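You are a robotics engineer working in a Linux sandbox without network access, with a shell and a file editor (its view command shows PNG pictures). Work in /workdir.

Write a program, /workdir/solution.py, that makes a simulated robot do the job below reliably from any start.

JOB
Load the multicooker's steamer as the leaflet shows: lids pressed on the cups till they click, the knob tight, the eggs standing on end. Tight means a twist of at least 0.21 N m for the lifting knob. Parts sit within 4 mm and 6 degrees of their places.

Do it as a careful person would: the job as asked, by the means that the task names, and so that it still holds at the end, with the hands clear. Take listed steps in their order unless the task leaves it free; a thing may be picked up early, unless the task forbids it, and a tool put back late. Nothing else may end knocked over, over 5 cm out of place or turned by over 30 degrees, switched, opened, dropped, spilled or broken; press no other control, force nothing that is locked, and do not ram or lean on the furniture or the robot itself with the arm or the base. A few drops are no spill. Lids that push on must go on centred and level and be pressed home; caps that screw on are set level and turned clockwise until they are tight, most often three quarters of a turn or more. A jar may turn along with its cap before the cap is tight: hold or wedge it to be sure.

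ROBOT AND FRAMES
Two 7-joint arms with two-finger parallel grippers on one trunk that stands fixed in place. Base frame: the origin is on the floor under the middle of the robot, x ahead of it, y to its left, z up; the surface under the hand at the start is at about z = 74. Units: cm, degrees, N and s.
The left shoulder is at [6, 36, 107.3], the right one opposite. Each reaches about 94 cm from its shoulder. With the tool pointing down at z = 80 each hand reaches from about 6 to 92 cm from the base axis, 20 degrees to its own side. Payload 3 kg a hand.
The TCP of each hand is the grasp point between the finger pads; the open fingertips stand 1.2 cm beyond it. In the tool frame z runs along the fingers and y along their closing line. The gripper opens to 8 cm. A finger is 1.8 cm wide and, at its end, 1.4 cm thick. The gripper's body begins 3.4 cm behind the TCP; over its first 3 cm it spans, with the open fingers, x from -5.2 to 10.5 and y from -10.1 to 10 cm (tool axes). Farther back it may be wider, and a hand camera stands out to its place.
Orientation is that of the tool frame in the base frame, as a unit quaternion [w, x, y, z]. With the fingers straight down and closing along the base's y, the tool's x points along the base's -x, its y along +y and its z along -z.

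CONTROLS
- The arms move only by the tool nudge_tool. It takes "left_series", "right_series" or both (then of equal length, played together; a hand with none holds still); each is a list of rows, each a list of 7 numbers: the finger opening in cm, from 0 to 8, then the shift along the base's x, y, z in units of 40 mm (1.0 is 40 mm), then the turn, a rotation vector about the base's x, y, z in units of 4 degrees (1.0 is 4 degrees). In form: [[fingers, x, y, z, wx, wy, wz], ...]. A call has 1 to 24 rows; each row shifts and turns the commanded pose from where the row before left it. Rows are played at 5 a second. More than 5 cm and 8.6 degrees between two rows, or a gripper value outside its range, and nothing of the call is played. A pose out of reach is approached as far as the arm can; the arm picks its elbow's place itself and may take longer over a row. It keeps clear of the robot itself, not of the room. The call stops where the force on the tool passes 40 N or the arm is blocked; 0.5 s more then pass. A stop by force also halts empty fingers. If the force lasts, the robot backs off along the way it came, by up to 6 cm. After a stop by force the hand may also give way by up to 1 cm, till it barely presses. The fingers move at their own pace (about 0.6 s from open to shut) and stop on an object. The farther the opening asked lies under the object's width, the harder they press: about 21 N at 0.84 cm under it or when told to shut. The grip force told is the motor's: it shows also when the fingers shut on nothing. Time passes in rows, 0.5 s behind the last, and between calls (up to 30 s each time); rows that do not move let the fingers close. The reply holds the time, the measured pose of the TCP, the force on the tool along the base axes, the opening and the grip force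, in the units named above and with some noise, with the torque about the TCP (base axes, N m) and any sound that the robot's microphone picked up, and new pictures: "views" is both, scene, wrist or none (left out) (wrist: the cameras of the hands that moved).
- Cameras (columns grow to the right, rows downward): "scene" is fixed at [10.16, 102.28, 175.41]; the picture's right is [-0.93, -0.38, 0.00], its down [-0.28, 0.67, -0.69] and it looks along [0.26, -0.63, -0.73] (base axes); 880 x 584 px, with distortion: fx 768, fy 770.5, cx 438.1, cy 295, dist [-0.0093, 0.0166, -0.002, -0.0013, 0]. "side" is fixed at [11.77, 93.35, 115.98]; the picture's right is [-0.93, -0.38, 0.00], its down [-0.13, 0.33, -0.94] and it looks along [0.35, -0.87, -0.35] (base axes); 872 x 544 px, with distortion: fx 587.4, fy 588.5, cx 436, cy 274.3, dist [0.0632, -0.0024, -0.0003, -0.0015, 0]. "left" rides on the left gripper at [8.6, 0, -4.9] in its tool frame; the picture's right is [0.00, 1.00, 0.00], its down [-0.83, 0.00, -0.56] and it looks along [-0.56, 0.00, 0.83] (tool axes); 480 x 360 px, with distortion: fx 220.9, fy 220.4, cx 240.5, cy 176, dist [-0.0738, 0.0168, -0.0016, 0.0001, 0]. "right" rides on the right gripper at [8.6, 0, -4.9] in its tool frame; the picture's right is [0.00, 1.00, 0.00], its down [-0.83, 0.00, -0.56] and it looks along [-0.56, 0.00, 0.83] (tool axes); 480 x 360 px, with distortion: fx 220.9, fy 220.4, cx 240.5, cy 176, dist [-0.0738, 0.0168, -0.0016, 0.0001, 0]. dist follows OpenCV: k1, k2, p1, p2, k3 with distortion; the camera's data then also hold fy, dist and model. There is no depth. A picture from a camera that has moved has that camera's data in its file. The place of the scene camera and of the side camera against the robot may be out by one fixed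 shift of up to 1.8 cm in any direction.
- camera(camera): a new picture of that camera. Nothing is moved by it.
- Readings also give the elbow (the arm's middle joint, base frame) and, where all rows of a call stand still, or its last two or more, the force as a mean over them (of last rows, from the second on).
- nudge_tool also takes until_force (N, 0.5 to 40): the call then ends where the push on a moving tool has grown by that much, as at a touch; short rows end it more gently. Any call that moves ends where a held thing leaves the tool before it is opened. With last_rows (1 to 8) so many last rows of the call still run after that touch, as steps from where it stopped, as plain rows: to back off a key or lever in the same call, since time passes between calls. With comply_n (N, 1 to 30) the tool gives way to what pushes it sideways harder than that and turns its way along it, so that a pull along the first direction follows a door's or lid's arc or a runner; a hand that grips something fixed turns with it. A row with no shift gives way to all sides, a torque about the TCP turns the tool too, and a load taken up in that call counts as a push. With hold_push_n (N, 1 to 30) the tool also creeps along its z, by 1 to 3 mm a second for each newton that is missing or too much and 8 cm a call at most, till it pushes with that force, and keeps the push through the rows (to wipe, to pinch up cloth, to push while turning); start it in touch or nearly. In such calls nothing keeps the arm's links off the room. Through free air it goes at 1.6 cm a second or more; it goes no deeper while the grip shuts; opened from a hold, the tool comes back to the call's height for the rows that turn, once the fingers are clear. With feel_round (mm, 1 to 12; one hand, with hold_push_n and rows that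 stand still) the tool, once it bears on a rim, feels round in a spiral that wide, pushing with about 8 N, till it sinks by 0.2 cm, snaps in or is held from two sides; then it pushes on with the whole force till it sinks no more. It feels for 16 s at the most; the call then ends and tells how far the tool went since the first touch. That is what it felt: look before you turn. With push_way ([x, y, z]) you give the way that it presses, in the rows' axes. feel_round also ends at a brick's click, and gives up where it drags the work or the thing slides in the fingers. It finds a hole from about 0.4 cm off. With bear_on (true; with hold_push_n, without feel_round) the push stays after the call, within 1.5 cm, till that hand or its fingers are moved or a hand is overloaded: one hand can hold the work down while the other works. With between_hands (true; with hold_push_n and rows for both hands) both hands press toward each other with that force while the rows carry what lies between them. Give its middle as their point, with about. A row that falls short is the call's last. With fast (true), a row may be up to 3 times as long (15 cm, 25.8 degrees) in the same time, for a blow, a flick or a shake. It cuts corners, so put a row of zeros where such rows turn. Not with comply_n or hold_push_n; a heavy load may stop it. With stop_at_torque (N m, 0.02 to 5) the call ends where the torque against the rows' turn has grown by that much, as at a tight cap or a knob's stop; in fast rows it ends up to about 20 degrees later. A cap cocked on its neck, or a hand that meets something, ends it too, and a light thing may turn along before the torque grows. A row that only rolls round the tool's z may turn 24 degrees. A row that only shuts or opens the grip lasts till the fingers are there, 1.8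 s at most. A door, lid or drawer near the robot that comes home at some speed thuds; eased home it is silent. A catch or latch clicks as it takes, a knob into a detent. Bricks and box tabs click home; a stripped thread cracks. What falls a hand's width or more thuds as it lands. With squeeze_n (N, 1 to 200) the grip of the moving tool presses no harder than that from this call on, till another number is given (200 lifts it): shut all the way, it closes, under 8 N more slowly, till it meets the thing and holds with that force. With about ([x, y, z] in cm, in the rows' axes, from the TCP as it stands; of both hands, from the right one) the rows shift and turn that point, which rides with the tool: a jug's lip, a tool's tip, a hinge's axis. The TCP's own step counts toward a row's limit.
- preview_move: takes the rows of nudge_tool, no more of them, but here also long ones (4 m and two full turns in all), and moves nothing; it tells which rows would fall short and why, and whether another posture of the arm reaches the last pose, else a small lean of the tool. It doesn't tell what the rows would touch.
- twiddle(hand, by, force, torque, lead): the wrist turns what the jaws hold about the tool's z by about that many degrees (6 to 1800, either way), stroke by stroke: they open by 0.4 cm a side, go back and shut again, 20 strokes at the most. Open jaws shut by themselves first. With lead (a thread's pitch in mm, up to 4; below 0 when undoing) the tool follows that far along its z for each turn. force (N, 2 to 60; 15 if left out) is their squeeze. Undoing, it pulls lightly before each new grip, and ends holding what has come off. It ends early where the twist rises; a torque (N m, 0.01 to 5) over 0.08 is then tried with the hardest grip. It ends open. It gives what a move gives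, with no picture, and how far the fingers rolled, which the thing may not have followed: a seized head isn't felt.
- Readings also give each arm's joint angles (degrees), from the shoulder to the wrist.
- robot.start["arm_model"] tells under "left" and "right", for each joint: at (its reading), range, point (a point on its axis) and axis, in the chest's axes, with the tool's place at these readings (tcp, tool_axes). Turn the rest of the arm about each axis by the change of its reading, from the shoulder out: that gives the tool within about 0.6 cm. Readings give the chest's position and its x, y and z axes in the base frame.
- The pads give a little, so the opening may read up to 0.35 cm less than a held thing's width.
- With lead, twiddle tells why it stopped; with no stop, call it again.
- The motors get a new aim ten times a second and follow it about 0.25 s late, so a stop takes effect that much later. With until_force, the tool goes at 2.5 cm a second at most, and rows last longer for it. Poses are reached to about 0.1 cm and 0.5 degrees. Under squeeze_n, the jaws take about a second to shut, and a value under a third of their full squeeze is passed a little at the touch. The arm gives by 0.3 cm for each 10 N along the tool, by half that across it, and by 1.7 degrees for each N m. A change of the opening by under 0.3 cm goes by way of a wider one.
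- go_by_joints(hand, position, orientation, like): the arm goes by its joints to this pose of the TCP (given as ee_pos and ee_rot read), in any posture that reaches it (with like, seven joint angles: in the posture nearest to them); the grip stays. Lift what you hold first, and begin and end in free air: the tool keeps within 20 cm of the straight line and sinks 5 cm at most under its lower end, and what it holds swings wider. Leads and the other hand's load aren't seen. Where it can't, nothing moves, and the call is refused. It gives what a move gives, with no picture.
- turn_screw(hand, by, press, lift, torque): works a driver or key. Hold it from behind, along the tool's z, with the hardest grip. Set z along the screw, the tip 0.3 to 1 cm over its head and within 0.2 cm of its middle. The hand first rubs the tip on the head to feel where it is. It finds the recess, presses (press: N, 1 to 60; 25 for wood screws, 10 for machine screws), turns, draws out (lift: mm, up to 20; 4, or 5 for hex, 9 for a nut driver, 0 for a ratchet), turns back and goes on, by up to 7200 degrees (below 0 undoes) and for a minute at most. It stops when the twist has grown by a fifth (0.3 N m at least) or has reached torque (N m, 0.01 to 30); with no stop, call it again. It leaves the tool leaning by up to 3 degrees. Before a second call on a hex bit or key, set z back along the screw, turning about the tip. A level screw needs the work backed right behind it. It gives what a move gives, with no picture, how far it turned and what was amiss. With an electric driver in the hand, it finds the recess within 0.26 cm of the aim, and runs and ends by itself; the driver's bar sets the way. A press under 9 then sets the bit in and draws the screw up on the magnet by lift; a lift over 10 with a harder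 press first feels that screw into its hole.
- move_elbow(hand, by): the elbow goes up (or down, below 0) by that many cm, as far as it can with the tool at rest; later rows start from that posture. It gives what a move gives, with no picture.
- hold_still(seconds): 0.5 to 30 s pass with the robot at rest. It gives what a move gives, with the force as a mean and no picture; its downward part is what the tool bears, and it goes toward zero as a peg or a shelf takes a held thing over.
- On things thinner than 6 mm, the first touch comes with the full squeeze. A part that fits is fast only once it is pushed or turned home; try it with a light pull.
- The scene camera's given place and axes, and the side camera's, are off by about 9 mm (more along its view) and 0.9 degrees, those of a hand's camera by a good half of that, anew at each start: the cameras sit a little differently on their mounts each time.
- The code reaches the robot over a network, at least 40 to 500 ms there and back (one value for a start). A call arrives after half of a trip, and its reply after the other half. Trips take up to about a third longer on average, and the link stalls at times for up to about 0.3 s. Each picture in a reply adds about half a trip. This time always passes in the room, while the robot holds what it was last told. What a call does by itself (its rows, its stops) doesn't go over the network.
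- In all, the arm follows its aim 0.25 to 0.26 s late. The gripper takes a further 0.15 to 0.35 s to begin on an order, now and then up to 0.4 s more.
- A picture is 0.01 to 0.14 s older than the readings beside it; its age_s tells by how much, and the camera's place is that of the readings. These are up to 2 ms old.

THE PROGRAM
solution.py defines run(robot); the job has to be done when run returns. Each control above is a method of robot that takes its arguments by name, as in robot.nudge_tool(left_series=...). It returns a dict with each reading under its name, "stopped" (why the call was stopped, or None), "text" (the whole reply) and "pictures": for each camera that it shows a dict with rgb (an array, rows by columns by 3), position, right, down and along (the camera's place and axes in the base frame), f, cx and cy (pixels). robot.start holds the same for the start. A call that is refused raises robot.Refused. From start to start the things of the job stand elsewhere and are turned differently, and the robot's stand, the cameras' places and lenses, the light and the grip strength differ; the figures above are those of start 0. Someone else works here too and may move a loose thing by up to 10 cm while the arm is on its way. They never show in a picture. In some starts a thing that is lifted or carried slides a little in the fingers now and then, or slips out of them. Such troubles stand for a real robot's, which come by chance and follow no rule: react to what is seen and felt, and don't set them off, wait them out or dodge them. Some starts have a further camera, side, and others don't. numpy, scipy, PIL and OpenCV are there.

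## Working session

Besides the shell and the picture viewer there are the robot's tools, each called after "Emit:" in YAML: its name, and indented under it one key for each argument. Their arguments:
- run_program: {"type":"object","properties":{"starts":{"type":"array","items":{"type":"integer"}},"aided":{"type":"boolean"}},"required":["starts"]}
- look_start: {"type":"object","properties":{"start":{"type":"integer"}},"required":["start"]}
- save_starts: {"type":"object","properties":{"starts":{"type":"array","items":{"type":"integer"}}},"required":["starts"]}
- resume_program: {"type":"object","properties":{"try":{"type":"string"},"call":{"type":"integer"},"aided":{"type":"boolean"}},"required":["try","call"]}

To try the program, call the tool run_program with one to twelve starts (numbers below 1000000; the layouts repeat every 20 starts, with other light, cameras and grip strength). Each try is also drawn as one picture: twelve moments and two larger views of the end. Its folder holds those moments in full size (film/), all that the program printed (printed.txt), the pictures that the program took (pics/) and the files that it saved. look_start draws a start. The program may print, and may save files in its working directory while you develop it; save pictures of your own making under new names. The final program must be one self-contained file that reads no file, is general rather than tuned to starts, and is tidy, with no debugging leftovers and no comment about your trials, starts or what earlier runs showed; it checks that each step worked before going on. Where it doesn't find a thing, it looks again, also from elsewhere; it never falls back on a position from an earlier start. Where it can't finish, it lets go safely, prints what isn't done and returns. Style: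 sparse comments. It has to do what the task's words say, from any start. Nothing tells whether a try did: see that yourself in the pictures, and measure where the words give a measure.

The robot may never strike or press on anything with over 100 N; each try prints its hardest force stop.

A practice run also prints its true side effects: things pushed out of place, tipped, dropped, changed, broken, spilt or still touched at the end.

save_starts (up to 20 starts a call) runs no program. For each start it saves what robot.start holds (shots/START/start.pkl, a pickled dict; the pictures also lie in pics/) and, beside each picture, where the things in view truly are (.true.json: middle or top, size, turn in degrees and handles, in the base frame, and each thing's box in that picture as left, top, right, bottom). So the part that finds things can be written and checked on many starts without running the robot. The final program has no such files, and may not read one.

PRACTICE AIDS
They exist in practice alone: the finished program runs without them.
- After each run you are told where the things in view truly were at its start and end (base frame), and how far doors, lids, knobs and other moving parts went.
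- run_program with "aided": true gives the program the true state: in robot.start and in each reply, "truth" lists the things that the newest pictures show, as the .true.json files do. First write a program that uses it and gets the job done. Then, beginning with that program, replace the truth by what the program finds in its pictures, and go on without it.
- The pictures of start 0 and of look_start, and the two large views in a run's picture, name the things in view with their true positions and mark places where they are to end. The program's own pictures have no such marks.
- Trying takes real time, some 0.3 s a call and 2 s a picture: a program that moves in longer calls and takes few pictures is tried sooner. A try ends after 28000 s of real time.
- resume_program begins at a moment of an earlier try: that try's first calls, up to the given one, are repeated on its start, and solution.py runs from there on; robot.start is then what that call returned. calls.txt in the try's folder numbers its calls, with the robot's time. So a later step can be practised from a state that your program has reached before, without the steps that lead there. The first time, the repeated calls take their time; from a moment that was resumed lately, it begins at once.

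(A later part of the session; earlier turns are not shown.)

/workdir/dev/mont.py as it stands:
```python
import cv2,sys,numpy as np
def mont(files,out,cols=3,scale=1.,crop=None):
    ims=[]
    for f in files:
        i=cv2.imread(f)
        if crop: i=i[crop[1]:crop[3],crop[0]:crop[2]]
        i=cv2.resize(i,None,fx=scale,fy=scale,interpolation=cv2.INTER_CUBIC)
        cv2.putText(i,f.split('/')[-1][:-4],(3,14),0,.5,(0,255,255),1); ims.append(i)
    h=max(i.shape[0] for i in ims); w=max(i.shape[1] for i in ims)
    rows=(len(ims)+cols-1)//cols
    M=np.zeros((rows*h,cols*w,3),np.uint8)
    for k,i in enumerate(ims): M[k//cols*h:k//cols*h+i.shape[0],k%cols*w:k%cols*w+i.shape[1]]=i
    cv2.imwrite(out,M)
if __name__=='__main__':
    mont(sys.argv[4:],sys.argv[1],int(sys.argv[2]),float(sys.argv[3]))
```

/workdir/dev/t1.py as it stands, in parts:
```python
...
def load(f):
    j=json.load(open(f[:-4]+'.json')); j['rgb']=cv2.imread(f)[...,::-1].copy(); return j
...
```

View /workdir/view/a.png

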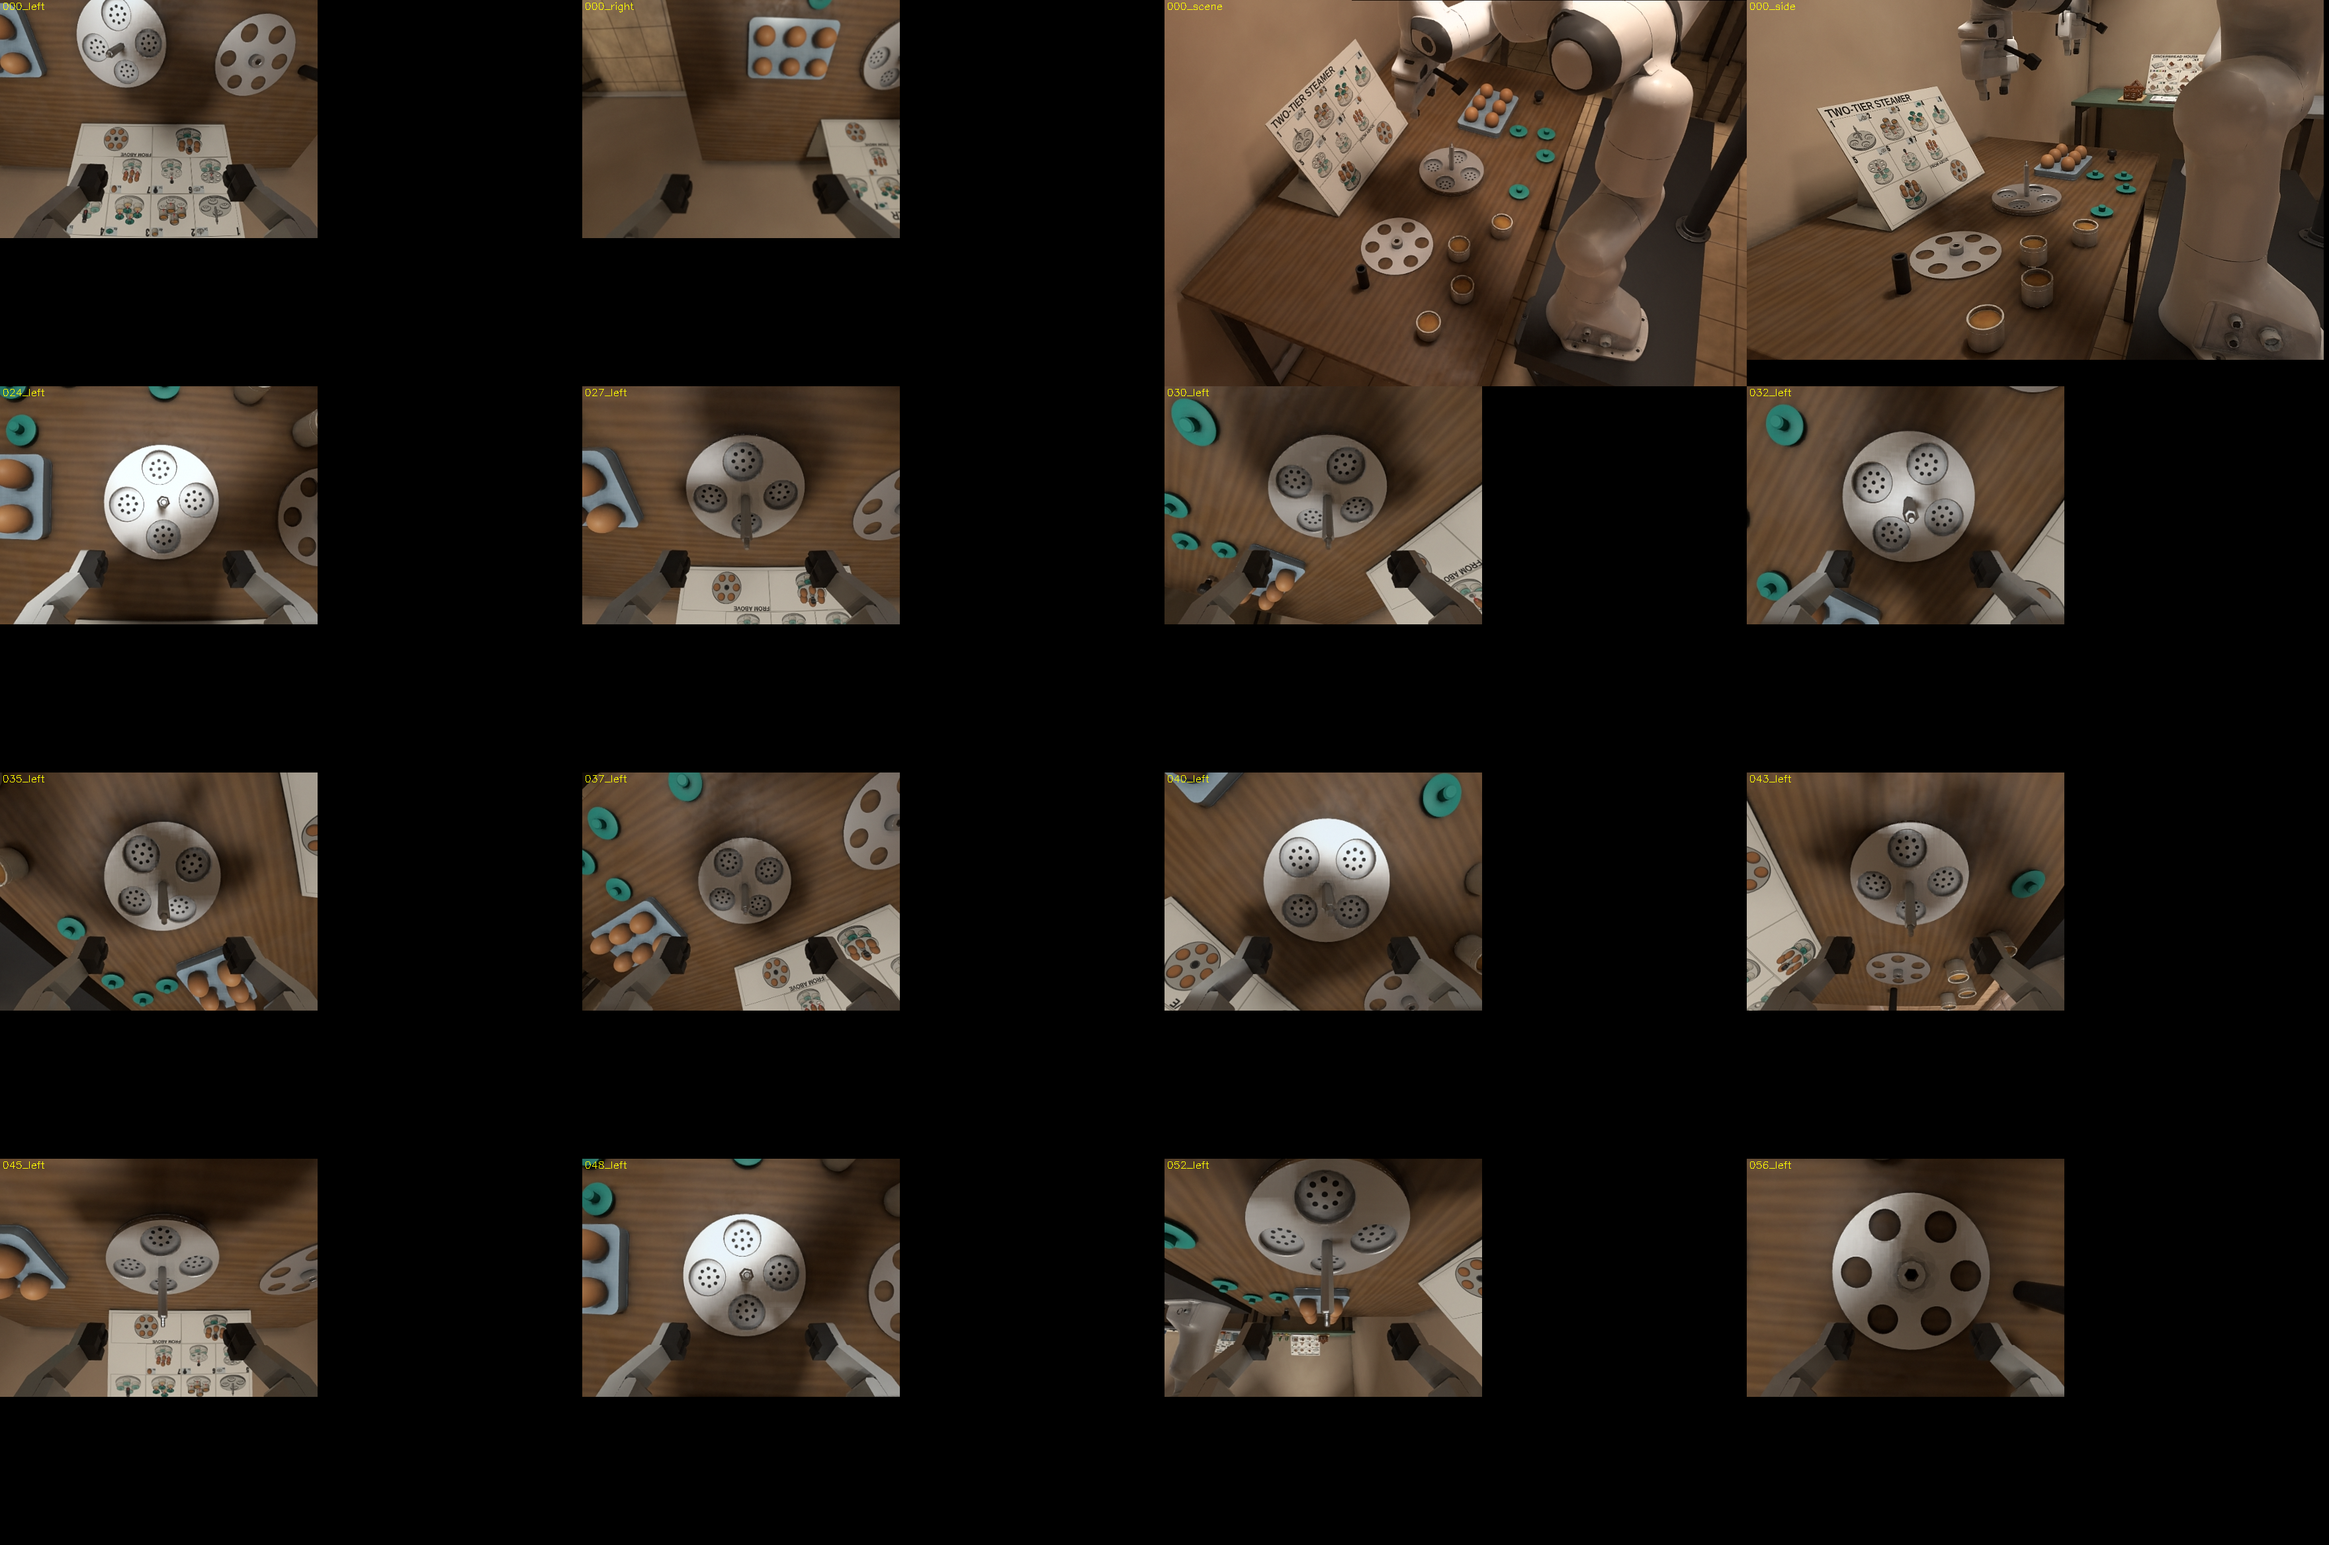

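View /workdir/start0/pics/000_scene.png

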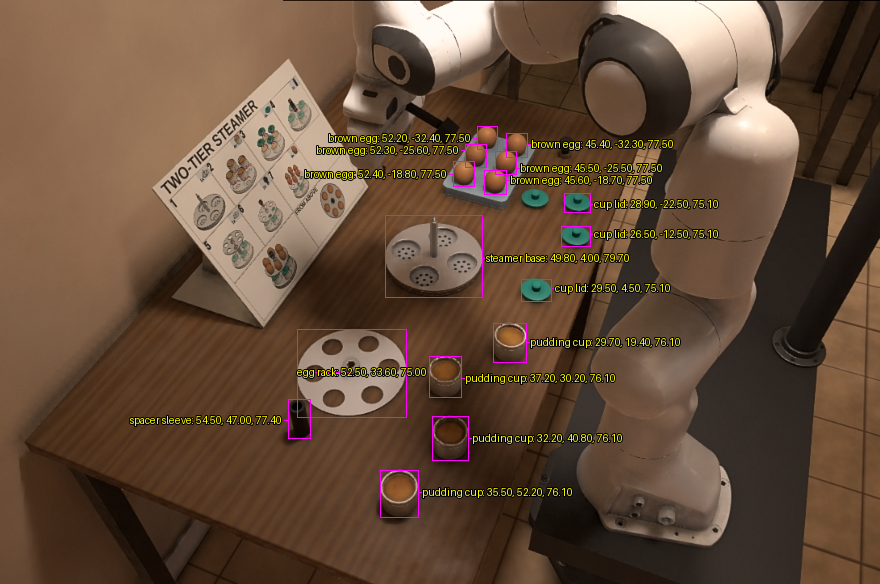

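```bash
cd /workdir; python3 dev/mont.py view/a.png 4 0.5 $(for i in 0 1 2 3 4 5 6 7 8 9 10 11 12 13 14 15 16 17 18 19; do echo shots/$i/pics/000_scene.png; done)
```

```text
(no output)
```

View /workdir/view/a.png

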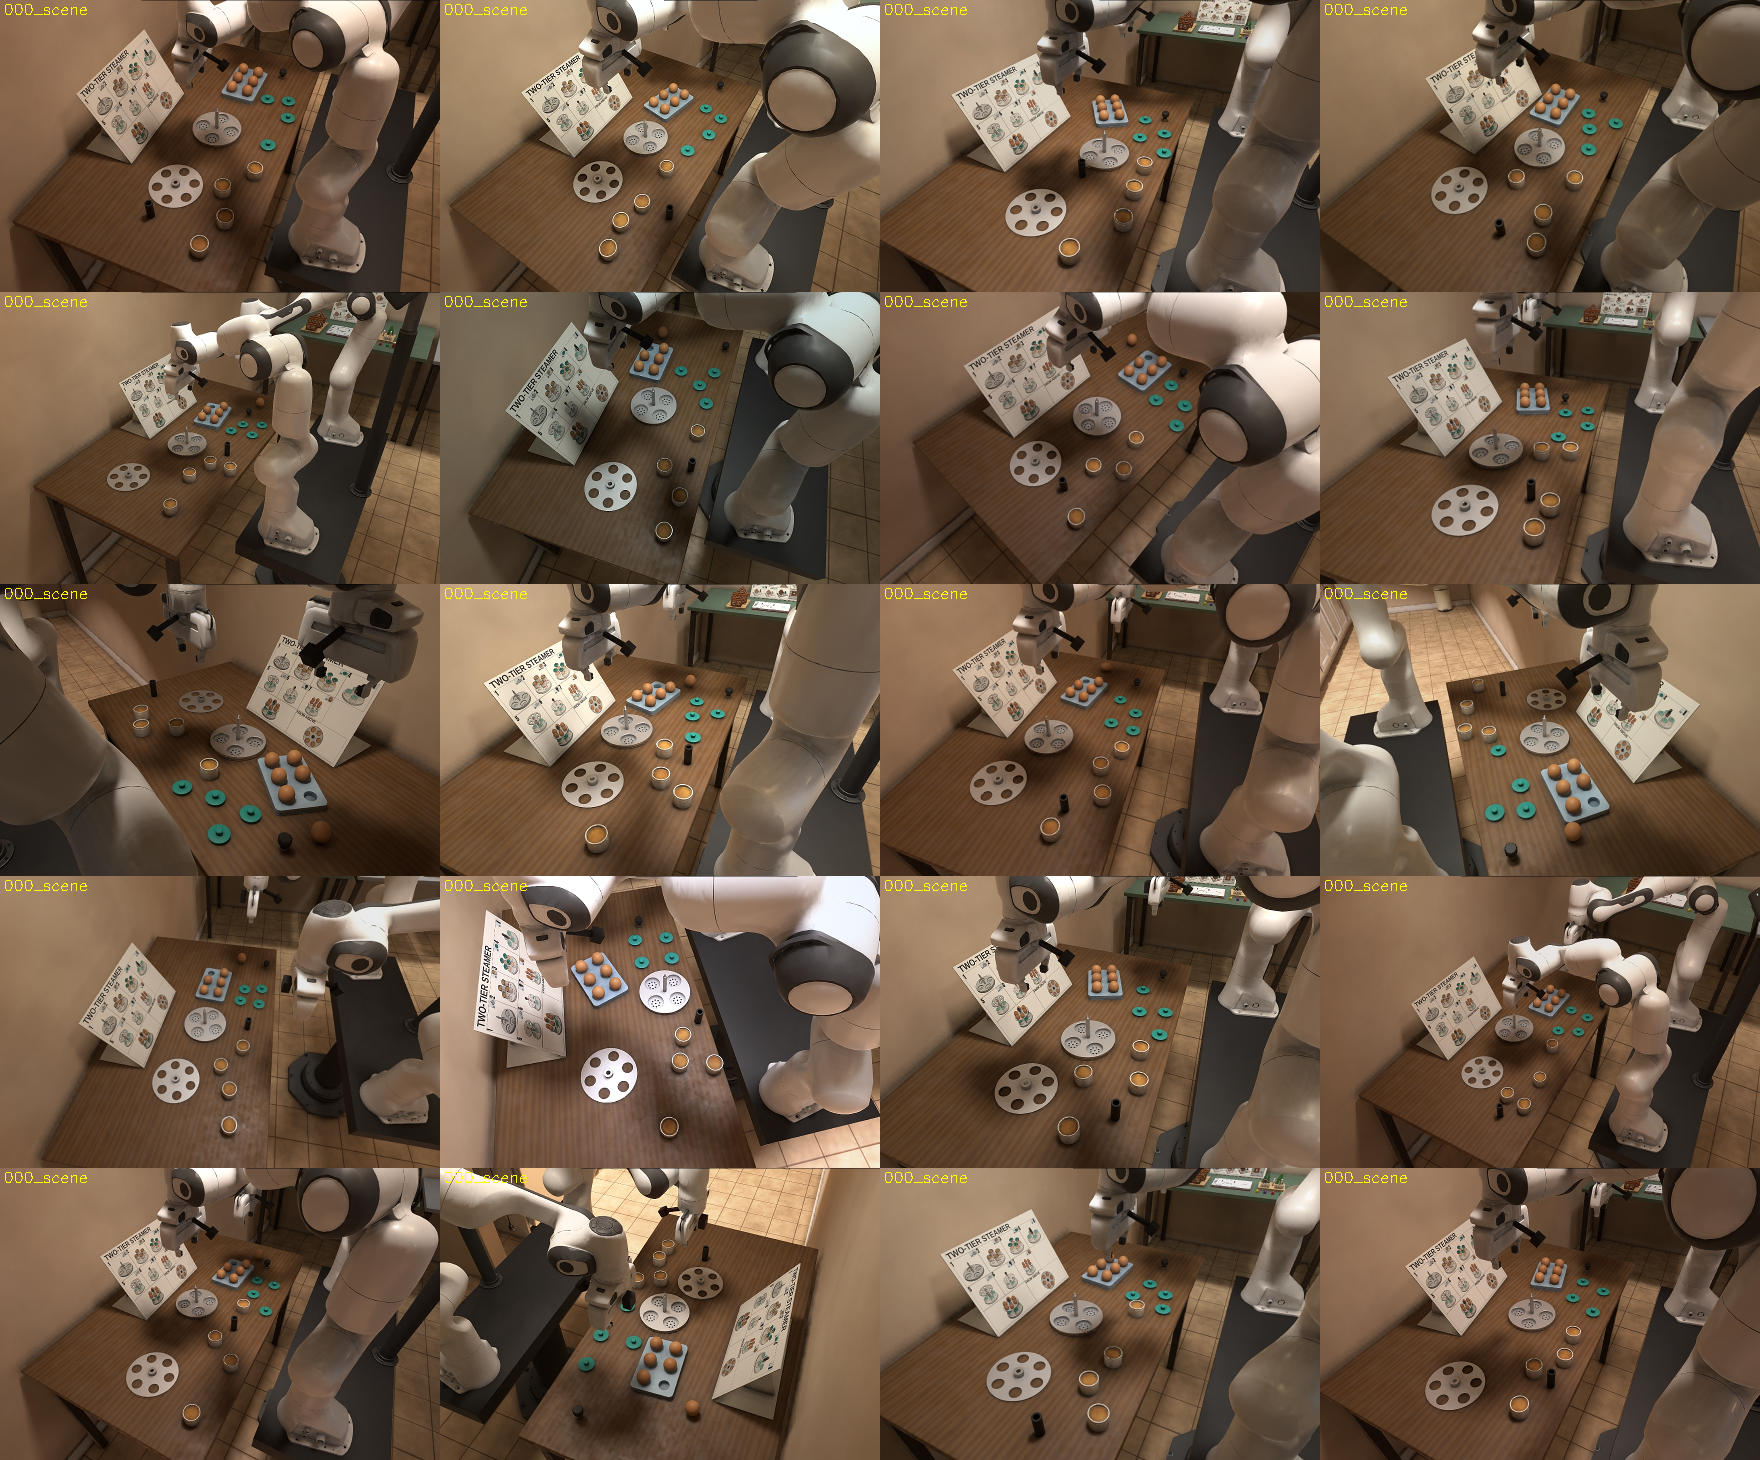

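```bash
cd /workdir; mkdir -p src; python3 - <<'E'
import pickle,numpy as np
st=pickle.load(open('shots/0/start.pkl','rb'))
print({k:(v if k not in('pictures','text','arm_model') else '..') for k,v in st.items()})
for h in('left','right'):
    m=st['arm_model'][h]; print(h,m if not isinstance(m,dict) else {k:v for k,v in m.items()})
for s in range(20):
    st=pickle.load(open(f'shots/{s}/start.pkl','rb')); print(s,st['left_ee_pos'],st['right_ee_pos'],st['left_elbow'],st['right_elbow'])
E
cat dev/t3.py | head -40; ls runs/012_start0; cat runs/012_start0/calls.txt | tail -5
```

```text
{'stopped': None, 'text': '..', 'clock': 0.0, 'left_ee_pos': [53.74, 12.31, 103.49], 'left_ee_rot': [0.0, 0.0, 1.0, 0.0], 'left_force': [-0.1, -0.1, 0.7], 'left_moment': [0.02, -0.04, -0.01], 'left_finger_gap': 8.02, 'left_grasp_force': 0.0, 'left_joint angles': [20.4, -0.3, 5.9, 124.5, 0.0, 55.8, 26.3], 'left_elbow': [13.04, 32.64, 138.65], 'right_ee_pos': [50.76, -36.58, 110.27], 'right_ee_rot': [-0.001, -0.001, 1.0, -0.001], 'right_force': [0.3, 0.4, -0.8], 'right_moment': [0.02, 0.04, -0.03], 'right_finger_gap': 7.98, 'right_grasp_force': 0.1, 'right_joint angles': [-1.7, -18.6, 1.0, 133.9, 0.2, 64.8, -0.9], 'right_elbow': [3.58, -35.88, 139.92], 'chest position': [0.0, 0.0, 107.31], 'chest axes': [[1.0, 0.0, 0.0], [0.0, 1.0, 0.0], [0.0, 0.0, 1.0]], 'pictures': '..', 'arm_model': '..'}
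left {'at': [20.44, -0.3, 5.92, 124.49, 0.03, 55.8, 26.34], 'range': [[-164.0, 164.0], [-99.0, 99.0], [-164.0, 164.0], [6.0, 174.0], [-164.0, 164.0], [-33.0, 179.0], [-209.0, 119.0]], 'point': [[6.0, 36.0, 0.0], [6.0, 36.0, 0.0], [5.85, 36.06, 31.6], [13.24, 32.39, 31.64], [45.85, 16.23, 16.89], [45.85, 16.23, 16.89], [53.74, 12.33, 6.19]], 'axis': [[0.0, 0.0, -1.0], [0.3493, 0.937, 0.0], [0.0048, -0.0018, -1.0], [0.4441, 0.896, 0.0005], [-0.7412, 0.3671, 0.562], [0.4438, 0.8961, 0.0], [-0.0001, 0.0, 1.0]], 'slides': [False, False, False, False, False, False, False], 'tcp': [53.74, 12.33, -3.81], 'tool_axes': [[-1.0, 0.0001, -0.0001], [0.0001, 1.0, 0.0], [0.0001, 0.0, -1.0]]}
right {'at': [-1.73, -18.64, 0.96, 133.87, 0.18, 64.82, -0.95], 'range': [[-164.0, 164.0], [-99.0, 99.0], [-164.0, 164.0], [6.0, 174.0], [-164.0, 164.0], [-33.0, 179.0], [-209.0, 119.0]], 'point': [[6.0, -36.0, 0.0], [6.0, -36.0, 0.0], [-4.09, -35.7, 29.94], [3.72, -35.79, 32.58], [41.97, -36.39, 23.67], [41.97, -36.39, 23.67], [50.76, -36.55, 12.96]], 'axis': [[0.0, 0.0, 1.0], [0.0301, 0.9995, 0.0], [-0.3194, 0.0096, 0.9476], [0.0143, 0.9999, -0.0053], [0.9044, -0.0152, -0.4263], [0.0157, 0.9999, -0.0024], [-0.001, -0.0024, -1.0]], 'slides': [False, False, False, False, False, False, False], 'tcp': [50.75, -36.58, 2.96], 'tool_axes': [[-1.0, -0.0009, 0.001], [-0.0009, 1.0, -0.0024], [-0.001, -0.0024, -1.0]]}
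0 [53.74, 12.31, 103.49] [50.76, -36.58, 110.27] [13.04, 32.64, 138.65] [3.58, -35.88, 139.92]
1 [50.41, 22.57, 112.89] [60.46, -26.05, 106.93] [4.38, 34.89, 139.97] [14.59, -34.59, 138.76]
2 [55.53, 17.57, 106.87] [57.04, -33.08, 107.95] [12.22, 33.55, 139.18] [10.43, -35.56, 139.55]
3 [51.76, 18.53, 110.19] [58.6, -21.17, 109.34] [7.5, 34.85, 139.53] [13.22, -33.93, 139.08]
4 [58.47, 16.27, 107.21] [50.63, -27.01, 106.31] [14.73, 32.83, 138.76] [5.19, -35.15, 140.05]
5 [54.64, 17.01, 111.04] [59.35, -28.32, 109.8] [10.72, 33.85, 139.57] [12.78, -34.88, 139.4]
6 [57.8, 23.75, 111.12] [55.56, -23.49, 110.74] [11.79, 34.39, 139.53] [9.72, -34.62, 139.67]
7 [52.32, 19.33, 109.48] [58.61, -27.69, 104.83] [7.98, 34.49, 139.63] [13.32, -34.94, 139.12]
8 [40.58, 6.24, 107.62] [49.14, -33.02, 113.26] [4.46, 35.7, 139.8] [1.58, -35.32, 139.92]
9 [53.77, 13.34, 105.35] [49.1, -33.14, 107.28] [12.18, 32.92, 139.05] [2.89, -35.28, 140.07]
10 [64.45, 17.94, 110.64] [54.67, -25.78, 106.26] [18.81, 32.38, 137.0] [9.57, -34.76, 139.65]
11 [57.08, 22.03, 112.99] [51.76, -30.59, 113.38] [11.23, 34.66, 139.33] [4.32, -35.33, 139.88]
12 [45.92, 25.54, 109.13] [62.6, -20.55, 108.27] [-0.07, 35.54, 139.25] [17.27, -33.25, 137.81]
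13 [60.36, 2.44, 110.85] [52.52, -40.19, 104.86] [19.82, 28.08, 135.67] [6.94, -36.01, 140.09]
14 [61.24, 20.25, 105.46] [42.17, -33.38, 107.95] [16.78, 33.04, 138.03] [-4.94, -35.52, 138.34]
15 [61.89, 20.59, 103.32] [55.09, -18.54, 111.56] [18.0, 33.02, 137.65] [10.48, -34.26, 139.5]
16 [55.63, 16.67, 109.5] [49.99, -20.52, 104.9] [11.41, 33.54, 139.23] [7.06, -35.07, 139.89]
17 [58.1, 22.18, 102.99] [51.19, -18.52, 104.51] [14.54, 33.7, 138.65] [8.99, -33.96, 139.65]
18 [47.82, 8.11, 106.07] [45.99, -32.09, 111.41] [9.61, 33.38, 139.78] [-0.99, -35.52, 138.99]
19 [55.89, 14.58, 110.89] [46.84, -41.86, 106.04] [12.4, 33.38, 138.87] [1.44, -35.46, 139.65]
import sys; sys.path.insert(0,'dev')
from meas import *
log=pickle.load(open('runs/006_start0/log.pkl','rb'))
import os; os.makedirs('data/b',exist_ok=True)
for i,(t,h,o) in enumerate(log):
    cv2.imwrite(f'data/b/{i:02d}{t}.png',o['pictures'][h]['rgb'][...,::-1])
calls.txt
film
film.png
pics
printed.txt
solution.py
295 613.0 s nudge_tool
296 614.4 s nudge_tool
297 615.5 s nudge_tool
298 618.4 s nudge_tool
299 619.5 s nudge_tool
```

```bash
cd /workdir; df -h . | tail -1; du -sh runs/*; cat > dev/logger.py <<'E'


import pickle as _pickle, traceback as _tb
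class _Log:
    Refused = None
    def __init__(s, robot):
        s._r = robot; s.log = []; s.start = robot.start; s.Refused = robot.Refused
        s._keep('start', {}, robot.start)
    def _keep(s, name, kw, o):
        o = dict(o); o.pop('arm_model', None)
        o['pictures'] = {k: dict(v, rgb=None, png=cv2.imencode('.png', np.ascontiguousarray(v['rgb']))[1].tobytes()) for k, v in (o.get('pictures') or {}).items()}
        s.log.append((name, kw, o, globals().get('_TAG', [''])[0]))
    def __getattr__(s, name):
        f = getattr(s._r, name)
        def g(**kw):
            o = f(**kw); s._keep(name, kw, o); return o
        return g
_TAG = ['']
_run = run
def run(robot):
    r = _Log(robot)
    try:
        _run(r)
    except Exception:
        print(_tb.format_exc())
    finally:
        _pickle.dump(r.log, open('log.pkl', 'wb'))
E
cat > dev/survey0.py <<'E'
import numpy as np, cv2
from scipy.spatial.transform import Rotation as Rot
def tool(yaw=0,pitch=0): return Rot.from_euler('ZY',[yaw,pitch],degrees=True).as_matrix()@np.diag([-1.,1.,-1.])
def run(robot):
    o=robot.start
    for L,Rr in (((40,44,106,0,20),(40,-14,106,0,20)),((40,14,106,0,20),(40,-44,106,0,20)),((60,14,106,0,8),(60,-42,106,0,8)),((60,42,106,0,8),(60,-14,106,0,8))):
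        S={};D={}
        for h,t in(('left',L),('right',Rr)):
            q=o[h+'_ee_rot']; R=Rot.from_quat(q[1:]+q[:1]).as_matrix()
            D[h]=(np.array(t[:3])-o[h+'_ee_pos'],np.degrees(Rot.from_matrix(tool(*t[3:])@R.T).as_rotvec()))
        n=int(max(max(np.linalg.norm(d)/4,np.linalg.norm(w)/8) for d,w in D.values()))+1
        for h,(d,w) in D.items(): S[h+'_series']=[[8.]+(d/n/4).tolist()+(w/n/4).tolist()]*n+[[8.,0,0,0,0,0,0]]*2
        o=robot.nudge_tool(**S,views='wrist')
        print(o['stopped'],o['left_ee_pos'],o['right_ee_pos'],o['clock'])
E
cat dev/survey0.py dev/logger.py > solution.py
```

```text
/dev/vda        252G  1.7G   80G   3% /
1.7M	runs/002_start8
9.1M	runs/003_start0
26M	runs/004_start0
30M	runs/005_start0
37M	runs/006_start0
7.1M	runs/007_start0
7.9M	runs/008_start0
13M	runs/009_start0
8.5M	runs/010_start0
7.5M	runs/011_start0
7.4M	runs/012_start0
```

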